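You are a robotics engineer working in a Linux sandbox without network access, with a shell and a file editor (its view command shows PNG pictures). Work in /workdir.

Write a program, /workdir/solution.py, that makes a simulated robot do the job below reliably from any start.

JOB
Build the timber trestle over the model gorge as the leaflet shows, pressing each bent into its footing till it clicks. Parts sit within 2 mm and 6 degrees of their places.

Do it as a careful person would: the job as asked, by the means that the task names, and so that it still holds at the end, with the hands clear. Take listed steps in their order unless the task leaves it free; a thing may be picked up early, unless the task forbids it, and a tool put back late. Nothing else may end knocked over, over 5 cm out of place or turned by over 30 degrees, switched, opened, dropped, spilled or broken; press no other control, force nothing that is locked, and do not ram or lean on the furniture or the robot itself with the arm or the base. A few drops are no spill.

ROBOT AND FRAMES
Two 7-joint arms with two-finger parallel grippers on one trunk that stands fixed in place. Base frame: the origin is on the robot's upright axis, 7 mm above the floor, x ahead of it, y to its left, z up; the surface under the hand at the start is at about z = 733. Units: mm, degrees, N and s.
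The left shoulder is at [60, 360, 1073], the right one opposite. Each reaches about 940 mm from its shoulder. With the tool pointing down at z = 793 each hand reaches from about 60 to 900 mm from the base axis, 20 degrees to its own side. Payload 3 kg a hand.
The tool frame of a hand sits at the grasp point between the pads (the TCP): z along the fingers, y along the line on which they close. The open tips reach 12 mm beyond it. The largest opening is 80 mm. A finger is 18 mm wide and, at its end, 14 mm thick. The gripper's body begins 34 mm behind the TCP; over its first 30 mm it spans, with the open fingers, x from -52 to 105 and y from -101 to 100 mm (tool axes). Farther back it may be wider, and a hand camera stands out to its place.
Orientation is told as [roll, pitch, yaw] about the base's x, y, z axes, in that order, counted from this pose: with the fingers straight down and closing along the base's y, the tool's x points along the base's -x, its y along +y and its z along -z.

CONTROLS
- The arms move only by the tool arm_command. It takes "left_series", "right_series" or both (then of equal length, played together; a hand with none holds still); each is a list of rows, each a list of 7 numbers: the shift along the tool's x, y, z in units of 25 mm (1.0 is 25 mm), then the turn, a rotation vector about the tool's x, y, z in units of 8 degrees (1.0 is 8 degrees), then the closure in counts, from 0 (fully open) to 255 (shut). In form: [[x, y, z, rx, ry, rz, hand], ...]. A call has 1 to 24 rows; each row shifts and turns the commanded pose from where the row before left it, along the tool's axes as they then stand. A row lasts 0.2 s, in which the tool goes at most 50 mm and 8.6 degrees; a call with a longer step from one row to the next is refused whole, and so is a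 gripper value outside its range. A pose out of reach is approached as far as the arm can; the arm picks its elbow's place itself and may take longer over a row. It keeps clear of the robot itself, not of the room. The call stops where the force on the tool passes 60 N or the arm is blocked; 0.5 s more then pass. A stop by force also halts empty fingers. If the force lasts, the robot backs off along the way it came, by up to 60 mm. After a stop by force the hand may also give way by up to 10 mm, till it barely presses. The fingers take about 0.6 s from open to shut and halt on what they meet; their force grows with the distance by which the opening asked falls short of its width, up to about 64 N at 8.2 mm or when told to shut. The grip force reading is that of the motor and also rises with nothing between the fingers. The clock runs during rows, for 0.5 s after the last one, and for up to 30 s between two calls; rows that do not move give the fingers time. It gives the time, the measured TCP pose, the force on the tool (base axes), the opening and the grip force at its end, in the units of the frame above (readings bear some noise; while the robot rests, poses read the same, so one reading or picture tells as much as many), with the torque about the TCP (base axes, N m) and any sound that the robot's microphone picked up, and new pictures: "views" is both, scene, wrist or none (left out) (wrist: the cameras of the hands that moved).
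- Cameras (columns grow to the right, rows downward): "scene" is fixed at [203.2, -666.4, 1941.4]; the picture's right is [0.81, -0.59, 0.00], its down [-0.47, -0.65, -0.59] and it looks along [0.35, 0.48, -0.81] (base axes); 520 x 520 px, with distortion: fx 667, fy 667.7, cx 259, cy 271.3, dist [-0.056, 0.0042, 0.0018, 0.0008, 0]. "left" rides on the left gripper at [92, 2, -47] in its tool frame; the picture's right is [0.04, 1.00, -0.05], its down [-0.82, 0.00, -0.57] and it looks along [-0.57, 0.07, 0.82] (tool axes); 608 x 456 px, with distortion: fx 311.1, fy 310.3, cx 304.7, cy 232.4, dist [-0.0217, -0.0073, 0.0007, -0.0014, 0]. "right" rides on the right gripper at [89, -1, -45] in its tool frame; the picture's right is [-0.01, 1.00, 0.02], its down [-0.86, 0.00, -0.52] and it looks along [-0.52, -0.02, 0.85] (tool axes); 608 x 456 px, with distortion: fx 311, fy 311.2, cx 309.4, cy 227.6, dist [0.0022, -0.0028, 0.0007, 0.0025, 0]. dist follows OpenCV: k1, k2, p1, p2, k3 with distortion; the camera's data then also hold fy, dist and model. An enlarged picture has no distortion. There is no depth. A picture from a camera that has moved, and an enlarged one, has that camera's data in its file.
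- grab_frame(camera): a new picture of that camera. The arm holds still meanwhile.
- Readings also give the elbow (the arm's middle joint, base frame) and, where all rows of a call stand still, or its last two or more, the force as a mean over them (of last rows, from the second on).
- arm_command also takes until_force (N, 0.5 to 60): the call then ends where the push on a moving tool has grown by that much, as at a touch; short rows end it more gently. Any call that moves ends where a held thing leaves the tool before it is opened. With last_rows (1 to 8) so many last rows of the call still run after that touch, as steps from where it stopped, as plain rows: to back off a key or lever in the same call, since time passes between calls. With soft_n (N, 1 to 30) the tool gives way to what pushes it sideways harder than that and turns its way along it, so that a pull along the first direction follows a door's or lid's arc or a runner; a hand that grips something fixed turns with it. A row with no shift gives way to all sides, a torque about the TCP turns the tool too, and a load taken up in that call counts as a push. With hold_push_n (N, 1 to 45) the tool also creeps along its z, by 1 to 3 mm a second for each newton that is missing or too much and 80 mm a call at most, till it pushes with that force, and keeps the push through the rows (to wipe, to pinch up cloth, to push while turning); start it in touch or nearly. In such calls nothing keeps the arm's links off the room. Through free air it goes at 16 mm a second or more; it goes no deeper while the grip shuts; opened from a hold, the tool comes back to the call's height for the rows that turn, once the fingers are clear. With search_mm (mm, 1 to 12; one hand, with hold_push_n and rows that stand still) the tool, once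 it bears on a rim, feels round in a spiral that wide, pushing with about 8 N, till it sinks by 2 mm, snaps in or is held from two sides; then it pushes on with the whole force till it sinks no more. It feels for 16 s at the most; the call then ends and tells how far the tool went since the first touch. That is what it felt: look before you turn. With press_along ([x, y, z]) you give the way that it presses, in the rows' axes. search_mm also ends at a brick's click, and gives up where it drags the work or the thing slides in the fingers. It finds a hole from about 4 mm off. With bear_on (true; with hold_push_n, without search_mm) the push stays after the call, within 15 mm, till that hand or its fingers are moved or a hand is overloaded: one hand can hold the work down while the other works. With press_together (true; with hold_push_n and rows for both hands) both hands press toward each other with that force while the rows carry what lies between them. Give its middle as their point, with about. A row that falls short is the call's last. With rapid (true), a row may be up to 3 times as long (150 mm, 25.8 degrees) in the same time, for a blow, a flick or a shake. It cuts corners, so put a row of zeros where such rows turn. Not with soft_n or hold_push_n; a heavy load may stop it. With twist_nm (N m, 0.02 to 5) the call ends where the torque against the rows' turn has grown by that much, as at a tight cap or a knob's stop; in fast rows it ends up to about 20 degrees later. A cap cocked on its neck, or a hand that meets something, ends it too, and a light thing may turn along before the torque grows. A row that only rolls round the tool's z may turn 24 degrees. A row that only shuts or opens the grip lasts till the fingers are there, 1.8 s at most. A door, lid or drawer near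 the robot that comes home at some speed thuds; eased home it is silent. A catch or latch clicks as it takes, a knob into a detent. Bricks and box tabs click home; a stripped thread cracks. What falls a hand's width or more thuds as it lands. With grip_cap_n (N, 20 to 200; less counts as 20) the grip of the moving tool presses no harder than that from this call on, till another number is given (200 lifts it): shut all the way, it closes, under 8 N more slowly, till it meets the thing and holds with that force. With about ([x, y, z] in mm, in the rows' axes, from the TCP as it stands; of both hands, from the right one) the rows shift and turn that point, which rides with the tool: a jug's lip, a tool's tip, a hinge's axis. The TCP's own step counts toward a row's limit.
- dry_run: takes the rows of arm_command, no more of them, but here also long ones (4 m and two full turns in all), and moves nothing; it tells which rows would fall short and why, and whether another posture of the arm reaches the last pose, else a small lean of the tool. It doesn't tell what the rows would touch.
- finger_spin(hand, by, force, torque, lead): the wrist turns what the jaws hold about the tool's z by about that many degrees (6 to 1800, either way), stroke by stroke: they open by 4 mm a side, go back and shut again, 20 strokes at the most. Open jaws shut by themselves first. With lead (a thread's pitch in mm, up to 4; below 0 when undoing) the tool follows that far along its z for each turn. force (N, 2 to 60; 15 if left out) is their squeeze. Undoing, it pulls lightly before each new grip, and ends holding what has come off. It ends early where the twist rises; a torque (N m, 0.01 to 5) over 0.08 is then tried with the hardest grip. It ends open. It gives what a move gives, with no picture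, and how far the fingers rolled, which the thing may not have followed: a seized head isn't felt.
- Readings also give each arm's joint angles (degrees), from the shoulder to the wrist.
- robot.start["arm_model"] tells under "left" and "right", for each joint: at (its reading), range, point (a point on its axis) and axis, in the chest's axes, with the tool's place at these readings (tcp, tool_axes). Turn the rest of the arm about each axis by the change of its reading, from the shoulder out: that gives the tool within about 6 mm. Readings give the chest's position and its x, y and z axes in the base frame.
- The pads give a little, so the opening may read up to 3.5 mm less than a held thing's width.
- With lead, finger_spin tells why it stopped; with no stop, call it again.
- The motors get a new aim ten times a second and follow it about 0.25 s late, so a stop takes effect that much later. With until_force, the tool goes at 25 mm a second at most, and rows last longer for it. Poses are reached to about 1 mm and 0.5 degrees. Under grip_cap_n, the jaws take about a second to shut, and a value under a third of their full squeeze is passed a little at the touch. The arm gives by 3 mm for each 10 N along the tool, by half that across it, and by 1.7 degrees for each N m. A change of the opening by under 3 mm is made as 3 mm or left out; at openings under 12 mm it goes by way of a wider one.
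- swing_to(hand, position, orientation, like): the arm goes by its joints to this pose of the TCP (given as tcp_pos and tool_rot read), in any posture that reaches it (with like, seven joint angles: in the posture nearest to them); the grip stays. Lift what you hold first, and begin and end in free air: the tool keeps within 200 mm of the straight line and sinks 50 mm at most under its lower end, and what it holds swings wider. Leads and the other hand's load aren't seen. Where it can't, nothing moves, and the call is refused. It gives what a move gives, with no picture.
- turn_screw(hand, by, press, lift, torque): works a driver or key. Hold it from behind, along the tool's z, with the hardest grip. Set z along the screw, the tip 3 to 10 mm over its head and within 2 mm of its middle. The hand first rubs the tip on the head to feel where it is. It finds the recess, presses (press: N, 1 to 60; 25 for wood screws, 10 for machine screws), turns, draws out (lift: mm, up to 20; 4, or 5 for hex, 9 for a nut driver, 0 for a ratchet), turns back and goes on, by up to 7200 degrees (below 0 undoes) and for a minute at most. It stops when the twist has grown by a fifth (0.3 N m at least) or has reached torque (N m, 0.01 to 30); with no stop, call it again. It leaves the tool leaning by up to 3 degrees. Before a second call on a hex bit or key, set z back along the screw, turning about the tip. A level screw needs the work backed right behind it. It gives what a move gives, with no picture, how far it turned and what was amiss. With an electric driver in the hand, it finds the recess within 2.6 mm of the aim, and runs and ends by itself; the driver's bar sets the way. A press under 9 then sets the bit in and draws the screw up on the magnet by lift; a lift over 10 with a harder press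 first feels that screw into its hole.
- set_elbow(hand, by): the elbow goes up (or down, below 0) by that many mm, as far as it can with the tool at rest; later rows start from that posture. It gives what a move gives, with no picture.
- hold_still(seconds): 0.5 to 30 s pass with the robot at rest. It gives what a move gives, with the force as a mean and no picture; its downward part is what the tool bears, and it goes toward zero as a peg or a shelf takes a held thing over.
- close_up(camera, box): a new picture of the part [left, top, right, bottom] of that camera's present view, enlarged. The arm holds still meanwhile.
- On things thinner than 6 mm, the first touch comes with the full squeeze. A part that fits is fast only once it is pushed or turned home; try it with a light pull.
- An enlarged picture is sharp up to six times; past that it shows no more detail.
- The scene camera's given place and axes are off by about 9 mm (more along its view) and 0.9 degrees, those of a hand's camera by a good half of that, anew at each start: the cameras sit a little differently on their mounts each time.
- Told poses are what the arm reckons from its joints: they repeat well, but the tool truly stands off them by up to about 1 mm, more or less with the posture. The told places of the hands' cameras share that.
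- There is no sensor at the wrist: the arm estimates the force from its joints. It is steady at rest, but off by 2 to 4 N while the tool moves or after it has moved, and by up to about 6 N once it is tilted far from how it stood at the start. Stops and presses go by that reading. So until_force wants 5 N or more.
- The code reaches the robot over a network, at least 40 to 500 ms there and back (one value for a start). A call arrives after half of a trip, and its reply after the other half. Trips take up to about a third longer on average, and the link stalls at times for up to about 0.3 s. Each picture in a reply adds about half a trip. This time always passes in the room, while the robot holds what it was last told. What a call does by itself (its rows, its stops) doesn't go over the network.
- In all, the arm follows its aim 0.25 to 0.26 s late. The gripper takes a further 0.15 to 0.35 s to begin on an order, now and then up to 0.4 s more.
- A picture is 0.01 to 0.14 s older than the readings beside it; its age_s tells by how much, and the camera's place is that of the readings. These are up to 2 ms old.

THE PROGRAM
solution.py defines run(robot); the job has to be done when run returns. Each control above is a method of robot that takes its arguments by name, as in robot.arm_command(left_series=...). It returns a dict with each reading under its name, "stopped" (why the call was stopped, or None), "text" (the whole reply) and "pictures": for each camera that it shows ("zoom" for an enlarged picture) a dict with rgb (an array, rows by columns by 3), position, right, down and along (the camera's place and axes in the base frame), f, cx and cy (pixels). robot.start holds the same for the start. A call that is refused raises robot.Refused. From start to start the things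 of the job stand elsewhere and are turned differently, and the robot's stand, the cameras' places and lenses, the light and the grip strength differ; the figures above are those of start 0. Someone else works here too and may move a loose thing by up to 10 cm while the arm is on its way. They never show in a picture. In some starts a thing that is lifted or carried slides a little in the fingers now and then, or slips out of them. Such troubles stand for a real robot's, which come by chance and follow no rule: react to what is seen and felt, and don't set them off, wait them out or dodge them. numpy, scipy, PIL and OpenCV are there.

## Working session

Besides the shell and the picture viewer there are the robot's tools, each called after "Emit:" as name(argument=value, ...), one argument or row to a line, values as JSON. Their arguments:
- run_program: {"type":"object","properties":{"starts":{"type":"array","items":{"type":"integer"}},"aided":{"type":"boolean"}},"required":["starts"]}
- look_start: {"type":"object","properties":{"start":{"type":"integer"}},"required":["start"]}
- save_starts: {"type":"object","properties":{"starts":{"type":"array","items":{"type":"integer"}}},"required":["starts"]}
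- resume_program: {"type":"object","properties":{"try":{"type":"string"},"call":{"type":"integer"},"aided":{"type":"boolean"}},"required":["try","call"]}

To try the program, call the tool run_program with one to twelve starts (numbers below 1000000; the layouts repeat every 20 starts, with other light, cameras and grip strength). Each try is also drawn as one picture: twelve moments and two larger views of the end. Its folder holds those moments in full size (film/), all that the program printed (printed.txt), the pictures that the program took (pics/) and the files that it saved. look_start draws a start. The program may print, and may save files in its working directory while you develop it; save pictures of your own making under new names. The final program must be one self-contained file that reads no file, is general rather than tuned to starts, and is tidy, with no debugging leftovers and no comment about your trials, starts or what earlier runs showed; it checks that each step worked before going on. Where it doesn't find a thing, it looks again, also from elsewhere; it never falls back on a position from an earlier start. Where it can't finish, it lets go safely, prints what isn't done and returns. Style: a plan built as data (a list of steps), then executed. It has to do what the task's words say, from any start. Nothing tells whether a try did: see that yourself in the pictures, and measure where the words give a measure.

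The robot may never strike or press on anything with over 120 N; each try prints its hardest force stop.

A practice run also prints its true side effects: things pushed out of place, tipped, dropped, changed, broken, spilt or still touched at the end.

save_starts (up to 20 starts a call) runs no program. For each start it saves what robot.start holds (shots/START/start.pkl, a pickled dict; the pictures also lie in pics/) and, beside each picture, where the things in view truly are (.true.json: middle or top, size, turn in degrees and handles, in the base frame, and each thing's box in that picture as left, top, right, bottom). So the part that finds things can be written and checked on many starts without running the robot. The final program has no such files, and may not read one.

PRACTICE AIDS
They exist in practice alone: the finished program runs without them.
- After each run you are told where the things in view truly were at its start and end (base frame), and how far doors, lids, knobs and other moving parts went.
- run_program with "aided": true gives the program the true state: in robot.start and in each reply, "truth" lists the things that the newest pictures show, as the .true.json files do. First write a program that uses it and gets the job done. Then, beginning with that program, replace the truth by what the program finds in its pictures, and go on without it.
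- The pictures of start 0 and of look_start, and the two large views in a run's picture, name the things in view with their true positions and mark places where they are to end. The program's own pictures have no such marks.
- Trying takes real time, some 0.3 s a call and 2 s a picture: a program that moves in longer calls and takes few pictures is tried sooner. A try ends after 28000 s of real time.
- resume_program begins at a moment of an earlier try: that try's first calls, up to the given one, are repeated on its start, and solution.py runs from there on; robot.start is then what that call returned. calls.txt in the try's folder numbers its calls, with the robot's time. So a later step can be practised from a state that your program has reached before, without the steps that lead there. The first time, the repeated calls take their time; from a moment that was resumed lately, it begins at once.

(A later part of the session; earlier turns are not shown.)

```bash
cd /workdir; cat src/60_grasp.py src/20_kit.py
```

```text
# ---------------------------------------------------------------- choosing grasps

# Where on the pads (tool x, z) a grip's point may lie, and the price of that.
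PAD_SPOTS = (((0, 3), 0), ((0, 6), 1), ((0, 8.5), 3), ((-3.5, 6.5), 2.5), ((3.5, 6.5), 2.5),
             ((-5.5, 8.5), 6), ((5.5, 8.5), 6), ((-7, 10), 10), ((7, 10), 10))
# Angles by which the closing fingers may turn a part that cannot be taken squarely.
TWISTS = (-45, -30, -15, 15, 30, 45)
# Room between each open finger and the part, and its price.
GAPS = ((6.0, 0), (4.0, 1.5), (2.5, 5), (1.6, 14))
RELEASE_GAP = 2.5
# The price of coming within (sideways, vertical) mm of something.
FINGER_ROOM = (((0, 0.6), np.inf), ((1, 0.6), 25), ((2, 0.6), 6), ((4, 0.6), 2), ((0, 2), 2.5))
BODY_ROOM = (((3, 2), np.inf), ((7, 5), 15), ((14, 12), 5))
CLUTTER_ROOM = (((0, -40), 60), ((4, 0), 30), ((14, 10), 12))
DETOUR_PRICE, DEAREST = 30, 250


@lru_cache(None)
def finger_points(opening):
    return skin(finger_solids(opening), 3)


@lru_cache(None)
def body_points(arm):
    return skin(body_solids(arm.mount), 9)


@lru_cache(None)
def hand_shape(arm, opening):
    return Shape(finger_solids(opening) + body_solids(arm.mount), drawn=0)


@dataclass
class Grasp:
    """hold: the tool's pose in the part's frame; twist: how the part turns as it is gripped; goal: where it goes."""
    price: float
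    arm: Arm
    part: Part
    hold: np.ndarray
    twist: np.ndarray
    width: float
    opening: float
    rough: bool
    goal: np.ndarray = None
    usual_hold: np.ndarray = None

    @property
    def take(self):
        return self.part.at @ self.twist @ self.hold

    @property
    def put(self):
        return self.goal @ self.hold

    def holds(self):
        return self.arm.opening > 3 if self.rough else -3.6 < self.arm.opening - self.width < 2


def ways_to_hold(part, arms, relief, rough):
    """Grasps on a part as it lies, priced by its grips alone. Rough ones twist it or take it by its corners."""
    up = part.at[2, :3]
    pads = [(price, turned(y=angle) @ shift(-x, 0, -depth))
            for angle in range(-70, 71, 5) for (x, depth), price in PAD_SPOTS]
    for grip, angle in itertools.product(part.kind.grips, (0, *TWISTS)):
        if rough != (grip.corners or angle != 0) or abs(angle) * grip.width > (0 if grip.corners else 950):
            continue
        twist = pose(grip.point) @ turned(*angle * up) @ pose(-grip.point)
        room = [relief.clearance(apply(part.at @ T, part.kind.skin), 0) for T in (twist, np.eye(4))]
        if abs(grip.axis @ up) > 0.8 or room[0] < min(room[1], 0) - 1:
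            continue
        span = (grip.width + 18 * np.sin(np.radians(abs(angle)))) / np.cos(np.radians(angle))
        for y in (grip.axis, -grip.axis):
            z = unit((up @ y) * y - up)
            frame = pose(grip.point, np.c_[np.cross(y, z), y, z])
            for (price, pad), arm in itertools.product(pads, arms):
                yield Grasp(grip.cost + price + 0.5 * abs(angle), arm, part, frame @ pad, twist, grip.width, span, rough)


def nearness(relief, points, room):
    total = 0
    for (margin, lift), price in room:
        if total < np.inf and relief.clearance(points, margin) < lift:
            total += price
    return total


def crowding(site, relief, arm, tool, openings):
    """The price of a tool pose by what the hand comes near to, and the best of the openings (price, mm) there."""
    body = apply(tool, body_points(arm))
    price, best = nearness(relief, body, BODY_ROOM), (np.inf, FULL_OPENING)
    for extra, opening in openings:
        if price + extra < best[0]:
            best = min(best, (price + extra + nearness(relief, apply(tool, finger_points(opening)), FINGER_ROOM), opening))
    return best[0] + (best[0] < np.inf and nearness(site.clutter, body, CLUTTER_ROOM)), best[1]


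def plan_grasps(site, relief, arms, part, goals, rough=False, limit=DEAREST):
    """The cheapest grasps that take a part from where it lies to one of the goals (price, pose)."""
    options, grasps = list(ways_to_hold(part, arms, relief, rough)), []
    extras, places = (np.array(column) for column in zip(*goals))
    totals = np.zeros((len(options), len(goals)))
    for arm in arms:
        some = [k for k, grasp in enumerate(options) if grasp.arm is arm]
        takes, holds = (np.reshape([getattr(options[k], name) for k in some], (-1, 1, 4, 4)) for name in ("take", "hold"))
        totals[some] = np.c_[[options[k].price for k in some]] + arm.effort(takes) + extras + arm.effort(places @ holds)
    for k in np.argsort(totals.min(1)):
        grasp, arm = options[k], options[k].arm
        if totals[k].min() >= limit:
            break
        start, grasp.opening = crowding(site, relief, arm, grasp.take, [
            (extra, grasp.opening + 2 * room) for room, extra in GAPS if grasp.opening + 2 * room < FULL_OPENING])
        if (start + totals[k].min() >= limit
                or hand_shape(arm, grasp.width).distance(apply(inverse(grasp.hold), part.kind.skin)).min() < -0.8):
            continue
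        grasp.price, release = limit, [(0, min(grasp.width + 2 * RELEASE_GAP, FULL_OPENING))]
        for n in np.argsort(totals[k]):
            if start + totals[k, n] < grasp.price:
                price = start + totals[k, n] + crowding(site, relief, arm, places[n] @ grasp.hold, release)[0]
                if price < grasp.price:
                    grasp.price, grasp.goal = price, places[n]
        if grasp.price < limit:
            grasps = sorted([*grasps, grasp], key=lambda one: one.price)[:40]
            limit = grasps[-1].price if len(grasps) == 40 else limit
    return grasps


def free_spot(site, relief, kind):
    """A spot on the table in front of the board with room for a part and the fingers round it."""
    radius = kind.shape.radius
    patch = apply(pose(turn=site.at[:3, :3]), grid((0, 0, 0), (25 + (radius if radius < 100 else 25), 25 + radius, 0), 5))
    spots = grid((site.point(-255, 0)[0], 0, site.table), (70, 300, 0), 10)
    for spot in sorted(spots, key=lambda spot: 0.4 * abs(spot[1]) - spot[0]):
        if relief.clearance(spot + patch, 4) > -1 and site.clutter.clearance(grid(spot, (130, 130, 0), 10), 4) > -40:
            return spot
    raise Failure("there is no room to set a part down")


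def resting_goals(site, relief, part):
    """Poses (price, pose) on a free spot, from which the part falls upright, or else onto a side."""
    kind, up = part.kind, part.at[2, :3]
    spot = pose(free_spot(site, relief, kind), site.at[:3, :3])
    goals = []
    for rest in kind.rests:
        upright = rest is kind.rests[0]
        x, y, z = np.ptp(apply(rest, kind.hull.corners), axis=0)
        for face in [rest] if upright else [rest @ twin for twin in kind.twins]:
            angle = np.degrees(np.arccos(np.clip(face[2, :3] @ up, -1, 1)))
            if angle > 110 or lean(rest) > min(110, lean(part.at) + 45):
                continue
            for fall in np.arange(0, min(angle + 1, 0.9 * np.degrees(np.arctan2(min(x, y), z))), 7.5):
                tipped = kind.grounded(face @ turned(*fall * unit(np.cross(up, face[2, :3]))))
                goals += [(DETOUR_PRICE * (1 if upright else 3.5) + 0.4 * fall + 2 * abs(np.sin(np.radians(yaw))),
                           spot @ turned(z=yaw) @ tipped) for yaw in range(0, 360, 180 if kind.shape.radius > 100 else 45)]
    return goals


def plan_detours(site, relief, arms, part, limit):
    """The cheapest grasps that take a part to a free spot."""
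    goals = resting_goals(site, relief, part) if limit > DETOUR_PRICE else []
    grasps = plan_grasps(site, relief, arms, part, goals, False, limit) if goals else []
    if (limit := grasps[0].price + 5 if grasps else limit) > DETOUR_PRICE + 20:
        grasps += plan_grasps(site, relief, arms, part, goals, True, limit)
    return sorted(grasps, key=lambda grasp: grasp.price)


def plan_moves(site, arms, part, goal, standing=()):
    """Grasps for a part: straight to its goal, or to a free spot where that is easier. Other parts may be standing."""
    relief = site.relief(part, standing)
    grasps = plan_grasps(site, relief, arms, part, [(0, goal @ twin) for twin in part.kind.twins])
    grasps += plan_detours(site, relief, arms, part, grasps[0].price + 5 if grasps else DEAREST)
    return sorted(grasps, key=lambda grasp: grasp.price)


# ---------------------------------------------------------------- the kit
# Sizes are those of the kit's drawing; one scale, measured on the gorge, applies to all of them.
# The gorge's frame lies under its middle on the board: x across it away from the robot, y along it.
# Every part's frame lies under its middle, and is parallel to the gorge's once the part is built in.

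FOOTINGS = ((0, 56.5, 16.5), (50, 48.5, 30.5), (-50, 48.5, 30.5), (100, 40.5, 50.5), (-100, 40.5, 50.5))
TERRAIN = ((0, 8), (18, 8), (62, 22), (88, 36), (112, 42), (127, 65.9), (150, 65.9))
HOLDERS = (((-83, 196), 56.5), ((-83, 241), 40.5), ((-83, 286), 40.5), ((30, 241), 48.5), ((30, 286), 48.5))
GRASS = np.array([(x, side * y, z) for x in (-32, 32) for side in (-1, 1)
                  for y, z in ((30, 12), (75, 29), (118, 50), (140, 66))])
RIMS = np.array([(x, y + side * 5.7, top) for y, _, top in FOOTINGS for side in (-1, 1) for x in (-15, 0, 15)])
TRACK_STAND = ((-84, -90), (-84, 90))
BOARD_THICKNESS = 14.0
USUAL_SCALE = 0.955


def walls(x, y, wall_x, wall_y, low, high, at=(0, 0)):
    """Four walls round an opening of x by y."""
    return [solid for side in (-1, 1) for solid in (
        block(x + 2 * wall_x, wall_y, low, high, (at[0], at[1] + side * (y + wall_y) / 2)),
        block(wall_x, y, low, high, (at[0] + side * (x + wall_x) / 2, at[1])))]


def peg(x, y, low, high, at=(0, 0)):
    return [block(x, y, low, high - 1.5, at), block(x, y, high - 1.5, high, at, taper=1)]


def slab(outline, near, far):
    """A solid from four (x, z) corners, drawn out along y."""
    return np.array([[(x, y, z) for x, z in outline] for y in (near, far)], float)


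def terrain_solids():
    return [slab([(side * a, 0), (side * b, 0), (side * b, zb), (side * a, za)], -42, 42)[..., [1, 0, 2]]
            for side in (-1, 1) for (a, za), (b, zb) in itertools.pairwise(TERRAIN)]


def footing_solids():
    return ([solid for y, length, top in FOOTINGS for solid in walls(length, 7.5, 3.85, 3.85, 1, top, (0, y))]
            + [solid for y in (-139, 139) for solid in peg(22, 8, 66.2, 70.5, (0, y))])


@lru_cache(None)
def gorge_shape(scale):
    """The gorge, with the edges of its footings and end pegs."""
    floors = [block(length, 7.5, 1, top - 4.5, (0, y)) for y, length, top in FOOTINGS]
    drawn = footing_solids()
    return Shape([scale * solid for solid in drawn + terrain_solids() + floors], len(drawn), 0.7)


def gorge_bulk(scale):
    """The gorge with its slots filled in."""
    filled = [block(length + 7.7, 15.2, 1, top, (0, y)) for y, length, top in FOOTINGS]
    return Shape([scale * solid for solid in terrain_solids() + filled], drawn=0)


def holder_solids():
    return [walls(length, 7.5, 3.85, 3.85, -2, 5.8, at) for at, length in HOLDERS]


def fixture_solids():
    """The board, the track's stand, the gorge's corner brackets and the bents' holders."""
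    return [block(260, 640, -BOARD_THICKNESS, 0, (-22, 0)), *[block(24, 12, 0, 8, at) for at in TRACK_STAND],
            *[block(29, 29, 0, 8, (x, y)) for x in (-35, 35) for y in (-144, 144)], *itertools.chain(*holder_solids())]


# The leaflet's frame lies at the middle of its lower edge. On the sheet, x runs up and y to the left.
SHEET = turned(y=-60)
PLAN_VIEW = SHEET @ shift(43.6, -95.6)
PLAN_SCALE = 175 / 300
SHEET_FOOT = 4.3


def leaflet_shape(scale):
    """The sheet and, on it, the drawing of the trestle from above."""
    return Shape([scale * apply(SHEET, block(286.4, 400, -0.3, 0, (143.2, 0))),
                  scale * apply(PLAN_VIEW, PLAN_SCALE * block(84, 300, 0, 0.2))], step=3)


def bent_solids(sill, height, cap):
    foot, under = sill / 2 - 3, height - 5
    solids = [block(sill, 7, 0, 6), block(cap, 8, under, height)]
    solids += [np.array([ring(3.8, 3.8, 6, (k * foot, 0)), ring(3.8, 3.8, under, (k * 12, 0))])
               for k in (-1, -1 / 3, 1 / 3, 1)]
    pegs = [(5.2, -29), (5.2, 29)] if cap > sill else [(18, 0)]
    solids += [solid for length, x in pegs for solid in peg(length, 5.2, height, height + 3.5, (x, 0))]
    storeys = np.linspace((foot, 7), (12, under - 1), 3 if height > 50 else 2)
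    braces = [[(-a, za - 1.3), (b, zb - 1.3), (b, zb + 1.3), (-a, za + 1.3)]
              for (a, za), (b, zb) in [*itertools.pairwise(storeys), *zip(storeys[1:-1], storeys[1:-1])]]
    return solids + [slab(brace, 1.9, 2.8) * (side, side, 1) for brace in braces for side in (-1, 1)]


@dataclass
class Grip:
    """Two opposite faces or corners of a part: the point between them, the axis across them and their distance."""
    point: np.ndarray
    axis: np.ndarray
    width: float
    cost: float
    corners: bool = False


class Kind:
    """One sort of part.

    rests: turns that lay it on its other faces; core: points that show its colour; raised: the height of the stand
    that it comes on; repeats: its looks repeat along its length; socket: only that tells its underside from its top.
    """

    def __init__(self, name, count, scale, solids, hull, grips, rests, core, colour,
                 symmetry=2, raised=0.0, repeats=False, socket=False, sketch=None, drawn=None):
        self.name, self.count, self.colour = name, count, colour
        self.raised, self.repeats, self.socket = scale * raised, repeats, socket
        self.shape = Shape([scale * s for s in solids], drawn, 0.7)
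        self.sketch = Shape([scale * s for s in sketch or solids])
        self.hull = Shape([scale * s for s in hull], drawn=0)
        self.skin = skin(self.hull.solids, 5)
        self.core = scale * np.array(core, float)
        self.grips = [Grip(scale * np.array(p, float), unit(a), scale * w, *more) for p, a, w, *more in grips]
        self.twins = [turned(z=360 * k / symmetry) for k in range(symmetry)]
        self.rolls = [turned(z=angle) for angle in ((0, -15, 15, -30, 30, 45) if symmetry == 4 else (0,))]
        self.rests = [self.grounded(turned(*turn)) for turn in [(0, 0, 0), *rests]]

    def grounded(self, turn):
        """The pose with that turn in which the part's middle is over the origin and its lowest point at z = 0."""
        x, y, _ = apply(turn, self.shape.middle)
        return shift(-x, -y, -apply(turn, self.shape.corners)[:, 2].min()) @ turn


def make_kinds(scale):
    X, Y, Z = np.eye(3)
    kinds = []
    for name, count, sill, height, cap in (
            ("tall bent", 1, 56, 72, 34), ("medium bent", 2, 48, 58, 76), ("short bent", 2, 40, 38, 34)):
        solids = bent_solids(sill, height, cap)
        kinds.append(Kind(
            name, count, scale, solids,
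            hull=[np.array([ring(sill + 2, 7, 0), ring(29, 7, height)]), block(cap, 8, height - 5, height + 3.5)],
            grips=[*[((x, 0, height - 2.5), Y, 8, abs(x) / 2) for x in (0, -7, 7)],
                   ((0, 0, height - 2.5), X, cap, 15), ((0, 0, 3), X, sill, 20)],
            rests=[(90, 0, 0)], sketch=solids[:6], drawn=6, colour="dark timber",
            core=[*[k * s[0].mean(0) + (1 - k) * s[1].mean(0) for s in solids[2:6] for k in (0.25, 0.75)],
                  *[(k * (length - 6), 0, z) for length, z in ((sill, 3), (cap, height - 2)) for k in (-0.5, -0.3, 0.3, 0.5)]]))
    kinds.append(Kind(
        "abutment", 2, scale, [*walls(22.6, 8.6, 9.95, 5.95, 0, 5), block(42.5, 20.5, 5, 17.9)],
        hull=[block(42.5, 20.5, 0, 18)],
        grips=[*[((x, 0, z), Y, 20, abs(x) / 3 + (z - 10) / 2) for x in (0, -14, 14) for z in (10, 15)],
               *[((0, 0, z), X, 42, z / 2 - 4) for z in (10, 15)], *[((x, 0, 9), Z, 18, 2 + abs(x) / 3) for x in (0, -14, 14)],
               *[((0, 0, 13), (42, k * y, 0), 47, 25, True) for k in (-1, 1) for y in (12, 20, 28)],
               *[((0, y, 9), (42, 0, k * z), 46, 25, True) for k in (-1, 1) for y in (-5, 5) for z in (11, 18, 26, 33)]],
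        rests=[(90, 0, 0), (180, 0, 0), (0, 90, 0)], socket=True, sketch=[block(42.5, 20.5, 0, 18)], colour="stone",
        core=[(x, y, z) for x in (-16, 16) for y in (-5, 5) for z in (5, 13)]))
    kinds.append(Kind(
        "stringer", 3, scale, [*walls(8.8, 88, 8.6, 5.4, 0, 9), block(8.8, 20, 0, 9), block(7, 7, 9, 11.9, taper=0.9)],
        hull=[block(26, 99, 0, 9), block(7, 7, 9, 12)],
        grips=[*[((0, y, 7), X, 26, abs(y) / 3) for y in (0, -25, 25)], ((0, 25, 4.5), Z, 9, 10)],
        rests=[(0, 90, 0), (90, 0, 0), (176.5, 0, 0)], colour="light timber",
        core=[(x, y, 6) for x in (-8.5, 8.5) for y in (-42, -21, 0, 21, 42)]))
    kinds.append(Kind(
        "track", 1, scale,
        [block(33, 299, 0, 4), *[block(1.1, 299, 6.2, 8.2, (x, 0)) for x in (-8.8, 8.8)],
         *[block(31, 3.6, 4, 6.2, (0, y)) for y in (-146.25, 146.25)], block(31, 283.1, 4, 6.2)],
        hull=[block(33, 299, 0, 8.3)],
        grips=[((0, y, 4), X, 33, abs(y) / 3) for y in (0, -22, 22, -70, 70, -115, 115, -140, 140)],
        rests=[(0, 180, 0)], raised=8, repeats=True, drawn=5, sketch=[block(32, 299, 0, 6)], colour="sleepers",
        core=[(x, side * y, 5) for side in (-1, 1) for x in (-4, 4) for y in (40, 110, 140, 146)]))
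    kinds.append(Kind(
        "platform", 2, scale, [block(18, 18, 0, 5), drum(5.4, 6.3, 5, 8.3), drum(6.3, 6.3, 8.3, 15), drum(6.3, 5.5, 15, 19)],
        hull=[block(18, 18, 0, 5), drum(6.3, 6.3, 5, 19, 8)],
        grips=[*[((0, 0, 13), axis, 12.4, cost) for axis, cost in ((X, 0), (Y, 0), (X + Y, 2), (X - Y, 2))],
               *[(k * other + 2.5 * Z, axis, 18, 8) for axis, other in ((X, Y), (Y, X)) for k in (-5, 0, 5)]],
        rests=[(104, 0, 0), (180, 0, 0)], colour="red", core=[(0, 0, 12), (0, 0, 15), (0, 0, 17)], symmetry=4))
    return {kind.name: kind for kind in kinds}
```

```bash
cd /workdir; cat src/50_site.py src/10_geom.py
```

```text
# ---------------------------------------------------------------- what is known of the work

# How far round its last known place a part is looked for: at first, and once it has been moved or dropped.
NEAR, FAR = 45.0, 125.0


@dataclass(eq=False)
class Part:
    """tint: how well its colour matched; askew: it need not lie flat; sure: its pose is known from close by."""
    kind: Kind
    at: np.ndarray
    fit: Fit = None
    tint: float = 1.0
    askew: bool = False
    sure: bool = False
    built: bool = False
    doubt: float = NEAR

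    @property
    def middle(self):
        return apply(self.at, self.kind.shape.middle)

    @property
    def corners(self):
        return apply(self.at, self.kind.hull.corners)

    def misfit(self, goal, within=np.inf):
        """How far its underside, as far as that is within a distance of its middle, lies beside and above the goal."""
        corners = self.kind.hull.corners
        off = apply(self.at - goal, corners[corners[:, 2] < 0.1].clip(-within, within))
        return np.linalg.norm(off[:, :2].mean(0)), off[:, 2].max()

    def overlaps(self, other):
        """Whether the two go deeper into each other than errors and the pegs of a built part allow."""
        return any(a.kind.hull.distance(apply(inverse(a.at) @ b.at, b.kind.skin)).min() < (-5 if other.built else -1.5)
                   or a.kind.hull.distance(apply(inverse(a.at), [b.middle]))[0] < 0
                   for a, b in ((self, other), (other, self)))


class Relief:
    """The height of whatever stands on each square millimetre in front of the robot."""
    CORNER, SIZE = np.array([150, -750]), np.array([1100, 1500])

    def __init__(self, heights):
        self.heights = np.full(self.SIZE, heights, np.float32)
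        self._widened = {}

    def cells(self, points):
        return (points[:, :2] - self.CORNER).round().astype(int).clip(0, self.SIZE - 1)

    def add(self, shapes, at):
        self._widened = {}
        for solid in (apply(at, solid) for shape in shapes for solid in shape.solids):
            cells = self.cells(solid.reshape(-1, 3))
            window = tuple(slice(a, b + 1) for a, b in zip(cells.min(0), cells.max(0)))
            planes = faces(solid)
            rise = np.where(np.abs(planes[:, 2]) < 1e-6, 1e-6, planes[:, 2])
            cuts = -((np.moveaxis(np.mgrid[window], 0, -1) + self.CORNER) @ planes[:, :2].T + planes[:, 3]) / rise
            top, bottom = cuts[..., rise > 0].min(2), cuts[..., rise < 0].max(2)
            self.heights[window] = np.maximum(self.heights[window], np.where(top > bottom, top, 0))

    def clearance(self, points, margin):
        """How far the lowest of the points is above everything within the margin around it."""
        if margin not in self._widened:
            self._widened[margin] = cv2.dilate(self.heights, disc(margin))
        return (points[:, 2] - self._widened[margin][tuple(self.cells(points).T)]).min()


class Site:
    """The gorge on its board, the leaflet, the parts, and the heights of whatever else stands about."""

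    def __init__(self, at, scale):
        self.at, self.scale = at, scale
        self.kinds = make_kinds(scale)
        self.gorge, self.bulk = gorge_shape(scale), gorge_bulk(scale)
        self.board = Shape([scale * fixture_solids()[0]], drawn=0)
        self.holders = [Shape([scale * solid for solid in holder], drawn=0) for holder in holder_solids()]
        self.table = at[2, 3] - BOARD_THICKNESS * scale
        self.leaflet = None
        self.parts, self.mistaken = [], []
        self.clutter = Relief(self.table - 50)
        self.ground = self.lay_ground()

    def lay_ground(self):
        ground = Relief(self.table)
        ground.add([self.gorge, Shape([self.scale * solid for solid in fixture_solids()], drawn=0)], self.at)
        ground.add([self.leaflet] if self.leaflet else [], np.eye(4))
        return ground

    def move(self, at):
        """The board has slid, and all that is on it."""
        for part in self.parts:
            if self.off_board([part.middle[:2]])[0] < 0:
                part.at, part.sure = at @ inverse(self.at) @ part.at, False
        self.at = at
        self.ground = self.lay_ground()

    def point(self, x, y, z=0.0):
        return apply(self.at, self.scale * np.array([x, y, z], float))

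    def place(self, step):
        return pose(self.point(*step.place), self.at[:3, :3])

    def off_board(self, spots):
        """How far (x, y) spots lie outside the board; negative on it."""
        local = apply(inverse(self.at), np.c_[spots, np.zeros(len(spots))])
        return np.maximum(self.board.low - local, local - self.board.high)[:, :2].max(1)

    def add_leaflet(self, at, scale):
        self.leaflet = Shape([apply(at, scale * slab([(-3, -5), (185, -5), (185, 249), (143.5, 249)], -200, 200))], drawn=0)
        self.ground = self.lay_ground()

    def covers(self, but=None):
        return [(self.bulk, self.at, -0.5), (self.leaflet, np.eye(4), 0.0),
                *[(holder, self.at, -0.6) for holder in self.holders],
                *[(part.kind.hull, part.at, -0.2) for part in self.parts if part is not but]]

    def relief(self, but=None, more=()):
        relief = Relief(self.ground.heights)
        for part in [*self.parts, *more]:
            if part is not but:
                relief.add([part.kind.hull], part.at)
        return relief

    def loose(self, kind):
        return [part for part in self.parts if part.kind is kind and not part.built]

    def lacks(self, kind):
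        return sum(part.kind is kind for part in self.parts) < kind.count

    def search(self, kind, views):
        """A search for parts of a kind by what has their colour and is unlike the bare board."""
        board, masks = apply(self.at, grid((*self.board.middle[:2], 0), (115, 290, 0), 8)), []
        for view in views:
            masks.append(view.likeness(*COLOURS[kind.colour]))
            if len(bare := board[view.sees(board, self.covers())]) > 60:
                masks[-1] = masks[-1] * (1 - view.likeness(tuple((view.tone(bare) - view.grey).round(2)), (0.36, 0.04, 0.06)))
        return Search(kind.sketch, kind.core, views, masks, self.covers())

    def fitted(self, kind, search, guesses, askew=False):
        """Parts fitted to the pictures from the guesses, but for those that lie inside something else."""
        turn, parts = np.degrees(2 / kind.shape.radius), []
        leeway = (2, 2, 3, turn, turn, turn) if askew else (2, 2, 0.7, 0.2 * turn, 0.2 * turn, turn)
        for guess in guesses:
            at, fit = fit_part(kind, search.views, guess, leeway, (4, 2.5, 1.5, 1, 0.7), self.covers(),
                               tries=4 if askew else 1, lengthwise=50)
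            if kind.socket and abs(lean(at) - 90) < 35 and socket_is_opposite(kind, search.views, at, self.covers()):
                at = at @ shift(z=kind.shape.high[2]) @ turned(x=180)
            inside = min(shape.distance(apply(inverse(there) @ at, kind.skin)).min()
                         for shape, there in ((self.bulk, self.at), (self.board, self.at), (self.leaflet, np.eye(4))))
            part = Part(kind, at, fit, search.rate(at[None])[0], askew)
            if inside > -4 and min(fit.score, part.tint) > 0.4 and not any(map(part.overlaps, self.parts)):
                parts.append(part)
        return parts

    def resting(self, kind, search, middle, half, rests):
        """Poses in which a part of a kind may be lying flat on the board or the table."""
        spots = grid(middle[:2], half, 4)
        outside = self.off_board(spots)
        raised = kind.raised * np.all(np.abs(spots - self.point(*np.mean(TRACK_STAND, 0))[:2]) < (22, 70), 1)
        places = np.r_[np.c_[spots, np.full(len(spots), self.table)][outside > 0],
                       np.c_[spots, self.at[2, 3] + raised][outside < 4]]
        turn = np.degrees(2 / kind.shape.radius)
        guesses = []
        for rest in rests:
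            some = search.promising(places + apply(rest, kind.core.mean(0)) * (0, 0, 1))
            sweep = 360 / len(kind.twins) if rest is kind.rests[0] else 360
            turns = [turned(z=yaw) @ rest for yaw in np.arange(0, sweep, 2 * turn)]
            guesses += search.find(turns, places[some], 2.5, (2, 2, 0, 0, 0, turn), 2 if kind.raised else 6)
        return guesses

    def leaning(self, kind, search, middle, half):
        """Poses in which a part of a kind may be lying any way round, on whatever it has come to rest."""
        points = grid((*middle[:2], self.table + 60), (*half, 58), 5)
        points = points[search.promising(points)]
        points = points[self.board.distance(apply(inverse(self.at), points)) > 2]
        turns = [pose(turn=R) @ pose(-kind.core.mean(0)) for R in Rotation.random(2500, random_state=0).as_matrix()]
        return search.find(turns, np.random.default_rng(0).permutation(points)[:400], 3, (2, 2, 3, 6, 6, 6), 8)

    def candidates(self, kind, views, middle, half, thorough):
        search = self.search(kind, views)
        usual = len(kind.rests) if kind.shape.radius < 26 else 1
        flat = self.resting(kind, search, middle, half, kind.rests[:usual])
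        found = self.fitted(kind, search, flat)

        def unclear():
            return thorough and not any(part.fit.score > 0.7 for part in found)

        if unclear():
            fallen = self.resting(kind, search, middle, half, kind.rests[usual:])
            found += self.fitted(kind, search, fallen)
            if unclear():
                found += self.fitted(kind, search, flat + fallen + self.leaning(kind, search, middle, half), askew=True)
        return found

    def find_parts(self, views, middle, half, wanted=None):
        """Find the loose parts within a region anew. Those of the wanted kind may lie any way round."""
        former = [part for part in self.parts if not part.built and np.all(np.abs(part.corners - middle)[:, :2] < half)]
        self.parts = [part for part in self.parts if part not in former]
        known = len(self.parts)
        for colour in ("sleepers", "light timber", "dark timber", "red", "stone"):
            hints = [again for part in former if part.kind.colour == colour
                     for again in self.fitted(part.kind, self.search(part.kind, views), [part.at], part.askew)]
            if wanted and wanted.colour != colour:
                self.admit([part for part in hints if part.fit.score > 0.55])
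            while self.admit(hints + [part for kind in self.kinds.values() if kind.colour == colour and self.lacks(kind)
                                      for part in self.candidates(kind, views, middle, half, kind is wanted)]):
                pass
        return self.parts[known:]

    def admit(self, candidates):
        """Take on the best candidate, and further ones as long as they are clear. True if any was taken."""
        known = len(self.parts)
        for part in sorted(candidates, key=self.belief, reverse=True):
            if self.lacks(part.kind) and not any(map(part.overlaps, self.parts)):
                if len(self.parts) > known and part.fit.score < 0.62:
                    break
                self.parts.append(part)
        return len(self.parts) > known

    def belief(self, part):
        """The evidence for a part; less if it is askew, or where a closer look has already shown that none is there."""
        mistakes = sum(np.linalg.norm(part.middle - other.middle) < 15 for other in self.mistaken)
        return part.fit.evidence * part.tint ** 2 * (0.85 if part.askew else 1) / 4 ** mistakes

    def find_clutter(self, views):
        """Beside the board, a column is taken up as far as no picture shows the bare table through it."""
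        spots = grid(self.at[:2, 3], (400, 650), 6)
        spots = np.c_[spots, np.full(len(spots), self.table)]
        apart = np.sort([self.off_board(spots[:, :2]), self.leaflet.distance(spots),
                         *[part.kind.hull.distance(apply(inverse(part.at), spots)) for part in self.parts]], 0)
        spots = spots[(apart[0] > 15) & (apart[0] + apart[1] > 85)]
        levels = np.arange(6, 170, 12)
        blocked, free = np.zeros((2, len(levels), len(spots)), bool)
        for view in views:
            shown = spots[view.sees(spots, self.covers()[:2]) & (spots[:, 0] < self.at[0, 3] + 100)]
            tone = view.tone(shown) - view.grey
            plain = np.linalg.norm(view.tones(1.2) - view.tones(3.5), axis=2) < 0.035
            plain &= cv2.blur(view.likeness(tuple(tone), (0.9, 0.07, 0.1)), (3, 3)) > 0.5
            bare = cv2.morphologyEx(cv2.medianBlur(np.uint8(plain), 3), cv2.MORPH_OPEN, disc(round(view.f / 18))) > 0
            for k, level in enumerate(levels):
                points = spots + (0, 0, level)
                seen, through = view.sees(points, self.covers()[:2]), view.read(bare, points)
                free[k] |= seen & through
                blocked[k] |= seen & ~through
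        heights = 12 * np.cumprod(~free, 0).sum(0) * blocked[0]
        self.clutter.add([Shape([block(7, 7, 0, h, spot)], drawn=0) for spot, h in zip(spots, heights) if h > 36],
                         shift(z=self.table))


import itertools
from contextlib import suppress
from dataclasses import dataclass, replace
from functools import lru_cache

import cv2
import numpy as np
from scipy.optimize import least_squares
from scipy.spatial.transform import Rotation


# ---------------------------------------------------------------- poses (4 x 4, mm and degrees)

def pose(at=(0, 0, 0), turn=None):
    T = np.eye(4)
    T[:3, 3] = at
    if turn is not None:
        T[:3, :3] = turn
    return T


def spin(vector):
    return cv2.Rodrigues(np.radians(np.asarray(vector, float)))[0]


def spin_of(R):
    return Rotation.from_matrix(R[:3, :3]).as_rotvec(degrees=True)


def shift(x=0.0, y=0.0, z=0.0):
    return pose((x, y, z))


def turned(x=0.0, y=0.0, z=0.0):
    return pose(turn=spin((x, y, z)))


def inverse(T):
    return pose(-T[:3, :3].T @ T[:3, 3], T[:3, :3].T)


def apply(T, points):
    return np.asarray(points, float) @ T[:3, :3].T + T[:3, 3]


def nudged(T, by):
    """T shifted by by[:3] and turned about its own origin by by[3:6], both in the parent's axes."""
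    return pose(T[:3, 3] + by[:3], spin(by[3:6]) @ T[:3, :3])


def gap(A, B):
    """Distance and angle between two poses."""
    return np.linalg.norm(A[:3, 3] - B[:3, 3]), np.linalg.norm(spin_of(A[:3, :3].T @ B[:3, :3]))


def between(A, B, share):
    return nudged(A, share * np.r_[B[:3, 3] - A[:3, 3], spin_of(B[:3, :3] @ A[:3, :3].T)])


def unit(v):
    v = np.asarray(v, float)
    return v / np.maximum(np.linalg.norm(v, axis=-1, keepdims=True), 1e-9)


def heading(T):
    return np.degrees(np.arctan2(T[1, 0], T[0, 0]))


def lean(T):
    """Angle between a pose's z axis and the upright."""
    return np.degrees(np.arccos(np.clip(T[2, 2], -1, 1)))


# ---------------------------------------------------------------- solids

def ring(x, y, z, at=(0, 0)):
    return np.array([(at[0] + a * x / 2, at[1] + b * y / 2, z) for a, b in ((-1, -1), (1, -1), (1, 1), (-1, 1))])


def block(x, y, low, high, at=(0, 0), taper=0.0):
    """A solid is a lower and an upper ring of corners. This one is x by y at its foot."""
    return np.array([ring(x, y, low, at), ring(x - 2 * taper, y - 2 * taper, high, at)])


def drum(lower, upper, low, high, sides=16):
    a = np.arange(sides) * 2 * np.pi / sides
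    return np.array([np.c_[r * np.cos(a), r * np.sin(a), np.full(sides, z)] for r, z in ((lower, low), (upper, high))])


def faces(solid):
    """Outward planes (normal, offset) of a solid: its sides, then its foot and its top."""
    low, high = solid
    normals = unit(np.r_[np.cross(np.roll(low, -1, 0) - low, high - low),
                         [np.cross(low[1] - low[0], low[2] - low[1]), np.cross(high[1] - high[0], high[2] - high[1])]])
    points = np.r_[low, low[:1], high[:1]]
    normals *= np.sign(((points - solid.mean((0, 1))) * normals).sum(1))[:, None]
    return np.c_[normals, -(normals * points).sum(1)]


def skin(solids, pitch):
    """Points all over the surfaces of solids."""
    points = []
    for low, high in solids:
        n = len(low)
        quads = [(low[i], low[(i + 1) % n], high[i], high[(i + 1) % n]) for i in range(n)]
        for a, b, c, d in quads + [end[[0, n // 4, 3 * n // 4, n // 2]] for end in (low, high)]:
            across, up = (int(np.linalg.norm(p - a) / pitch) + 2 for p in (b, c))
            points.append(np.linspace(np.linspace(a, b, across), np.linspace(c, d, across), up).reshape(-1, 3))
    return np.unique(np.concatenate(points).round(2), axis=0)


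class Shape:
    """A union of convex solids, with points along the edges of the first `drawn` of them."""

    def __init__(self, solids, drawn=None, step=1.0):
        self.solids = solids
        planes = [faces(s) for s in solids]
        self.planes = np.concatenate(planes)
        self.firsts = np.cumsum([0] + [len(p) for p in planes[:-1]])
        self.corners = np.concatenate([s.reshape(-1, 3) for s in solids])
        self.low, self.high = self.corners.min(0), self.corners.max(0)
        self.middle = (self.low + self.high) / 2
        self.radius = np.linalg.norm(self.corners - self.middle, axis=1).max()
        if drawn != 0:
            self._sample_edges(planes[:drawn], step)

    def _sample_edges(self, planes, step):
        rows, first = [], 0
        for plane in planes:
            n = len(plane) - 2
            for i in range(n):
                j = (i + 1) % n
                for a, b, other, smooth in ((i, j, n, 0), (n + i, n + j, n + 1, 0), (j, n + j, j, n > 4)):
                    count = int(np.clip(np.linalg.norm(self.corners[first + a] - self.corners[first + b]) / step, 1, 90))
                    rows += [(first + a, first + b, (k + 1) / (count + 1), smooth, *plane[i, :3], *plane[other, :3])
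                             for k in range(count)]
            first += 2 * n
        rows = np.array(rows)
        a, b = self.corners[rows[:, 0].astype(int)], self.corners[rows[:, 1].astype(int)]
        points, one, two = a + rows[:, 2:3] * (b - a), rows[:, 4:7], rows[:, 7:10]
        keep = np.all([self.distance(points + 0.04 * p - 0.02 * q) > 0.004 for p, q in ((one, two), (two, one))], 0)
        self.samples = rows[keep, :3]
        self.lengths = np.linalg.norm(b - a, axis=1)[keep]
        self.points, self.along, self.smooth = points[keep], unit(b - a)[keep], rows[keep, 3] > 0
        self.sides = np.array([one[keep], two[keep]])

    def distance(self, points):
        """A lower bound of the distance to the shape; negative inside it."""
        return np.maximum.reduceat(points @ self.planes[:, :3].T + self.planes[:, 3], self.firsts, 1).min(1)

    def meets(self, eye, points, grow):
        """After what share of the way from the eye to each point the shape is met; 1 if it is not."""
        shares = np.ones(len(points))
        near = np.linalg.norm(np.cross(unit(points - eye), self.middle - eye), axis=1) < self.radius + 2
        if near.any():
            start = np.float32(self.planes[:, :3] @ eye + self.planes[:, 3] - grow)
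            rate = np.float32(points[near] - eye) @ np.float32(self.planes[:, :3].T)
            cut = -start / np.where(np.abs(rate) < 1e-6, 1e-6, rate)
            enter = np.maximum.reduceat(np.where(rate < -1e-6, cut, 0), self.firsts, 1)
            leave = np.minimum.reduceat(np.where(rate < -1e-6, 1, np.minimum(cut, 1)), self.firsts, 1)
            shares[near] = np.where(enter < leave, enter, 1).min(1)
        return shares

    def hides(self, eye, points, grow=-0.03):
        """Which of the points cannot be seen from the eye."""
        return self.meets(eye, points, grow) < 1

    def edges_seen(self, eye, among=slice(None)):
        """Indices of the edge points that show from the eye."""
        index = np.arange(len(self.points))[among]
        front = (self.sides[:, index] * unit(eye - self.points[index])).sum(2) > 0
        index = index[np.where(self.smooth[index], front[0] ^ front[1], front[0] | front[1])]
        return index[~self.hides(eye, self.points[index])]
```

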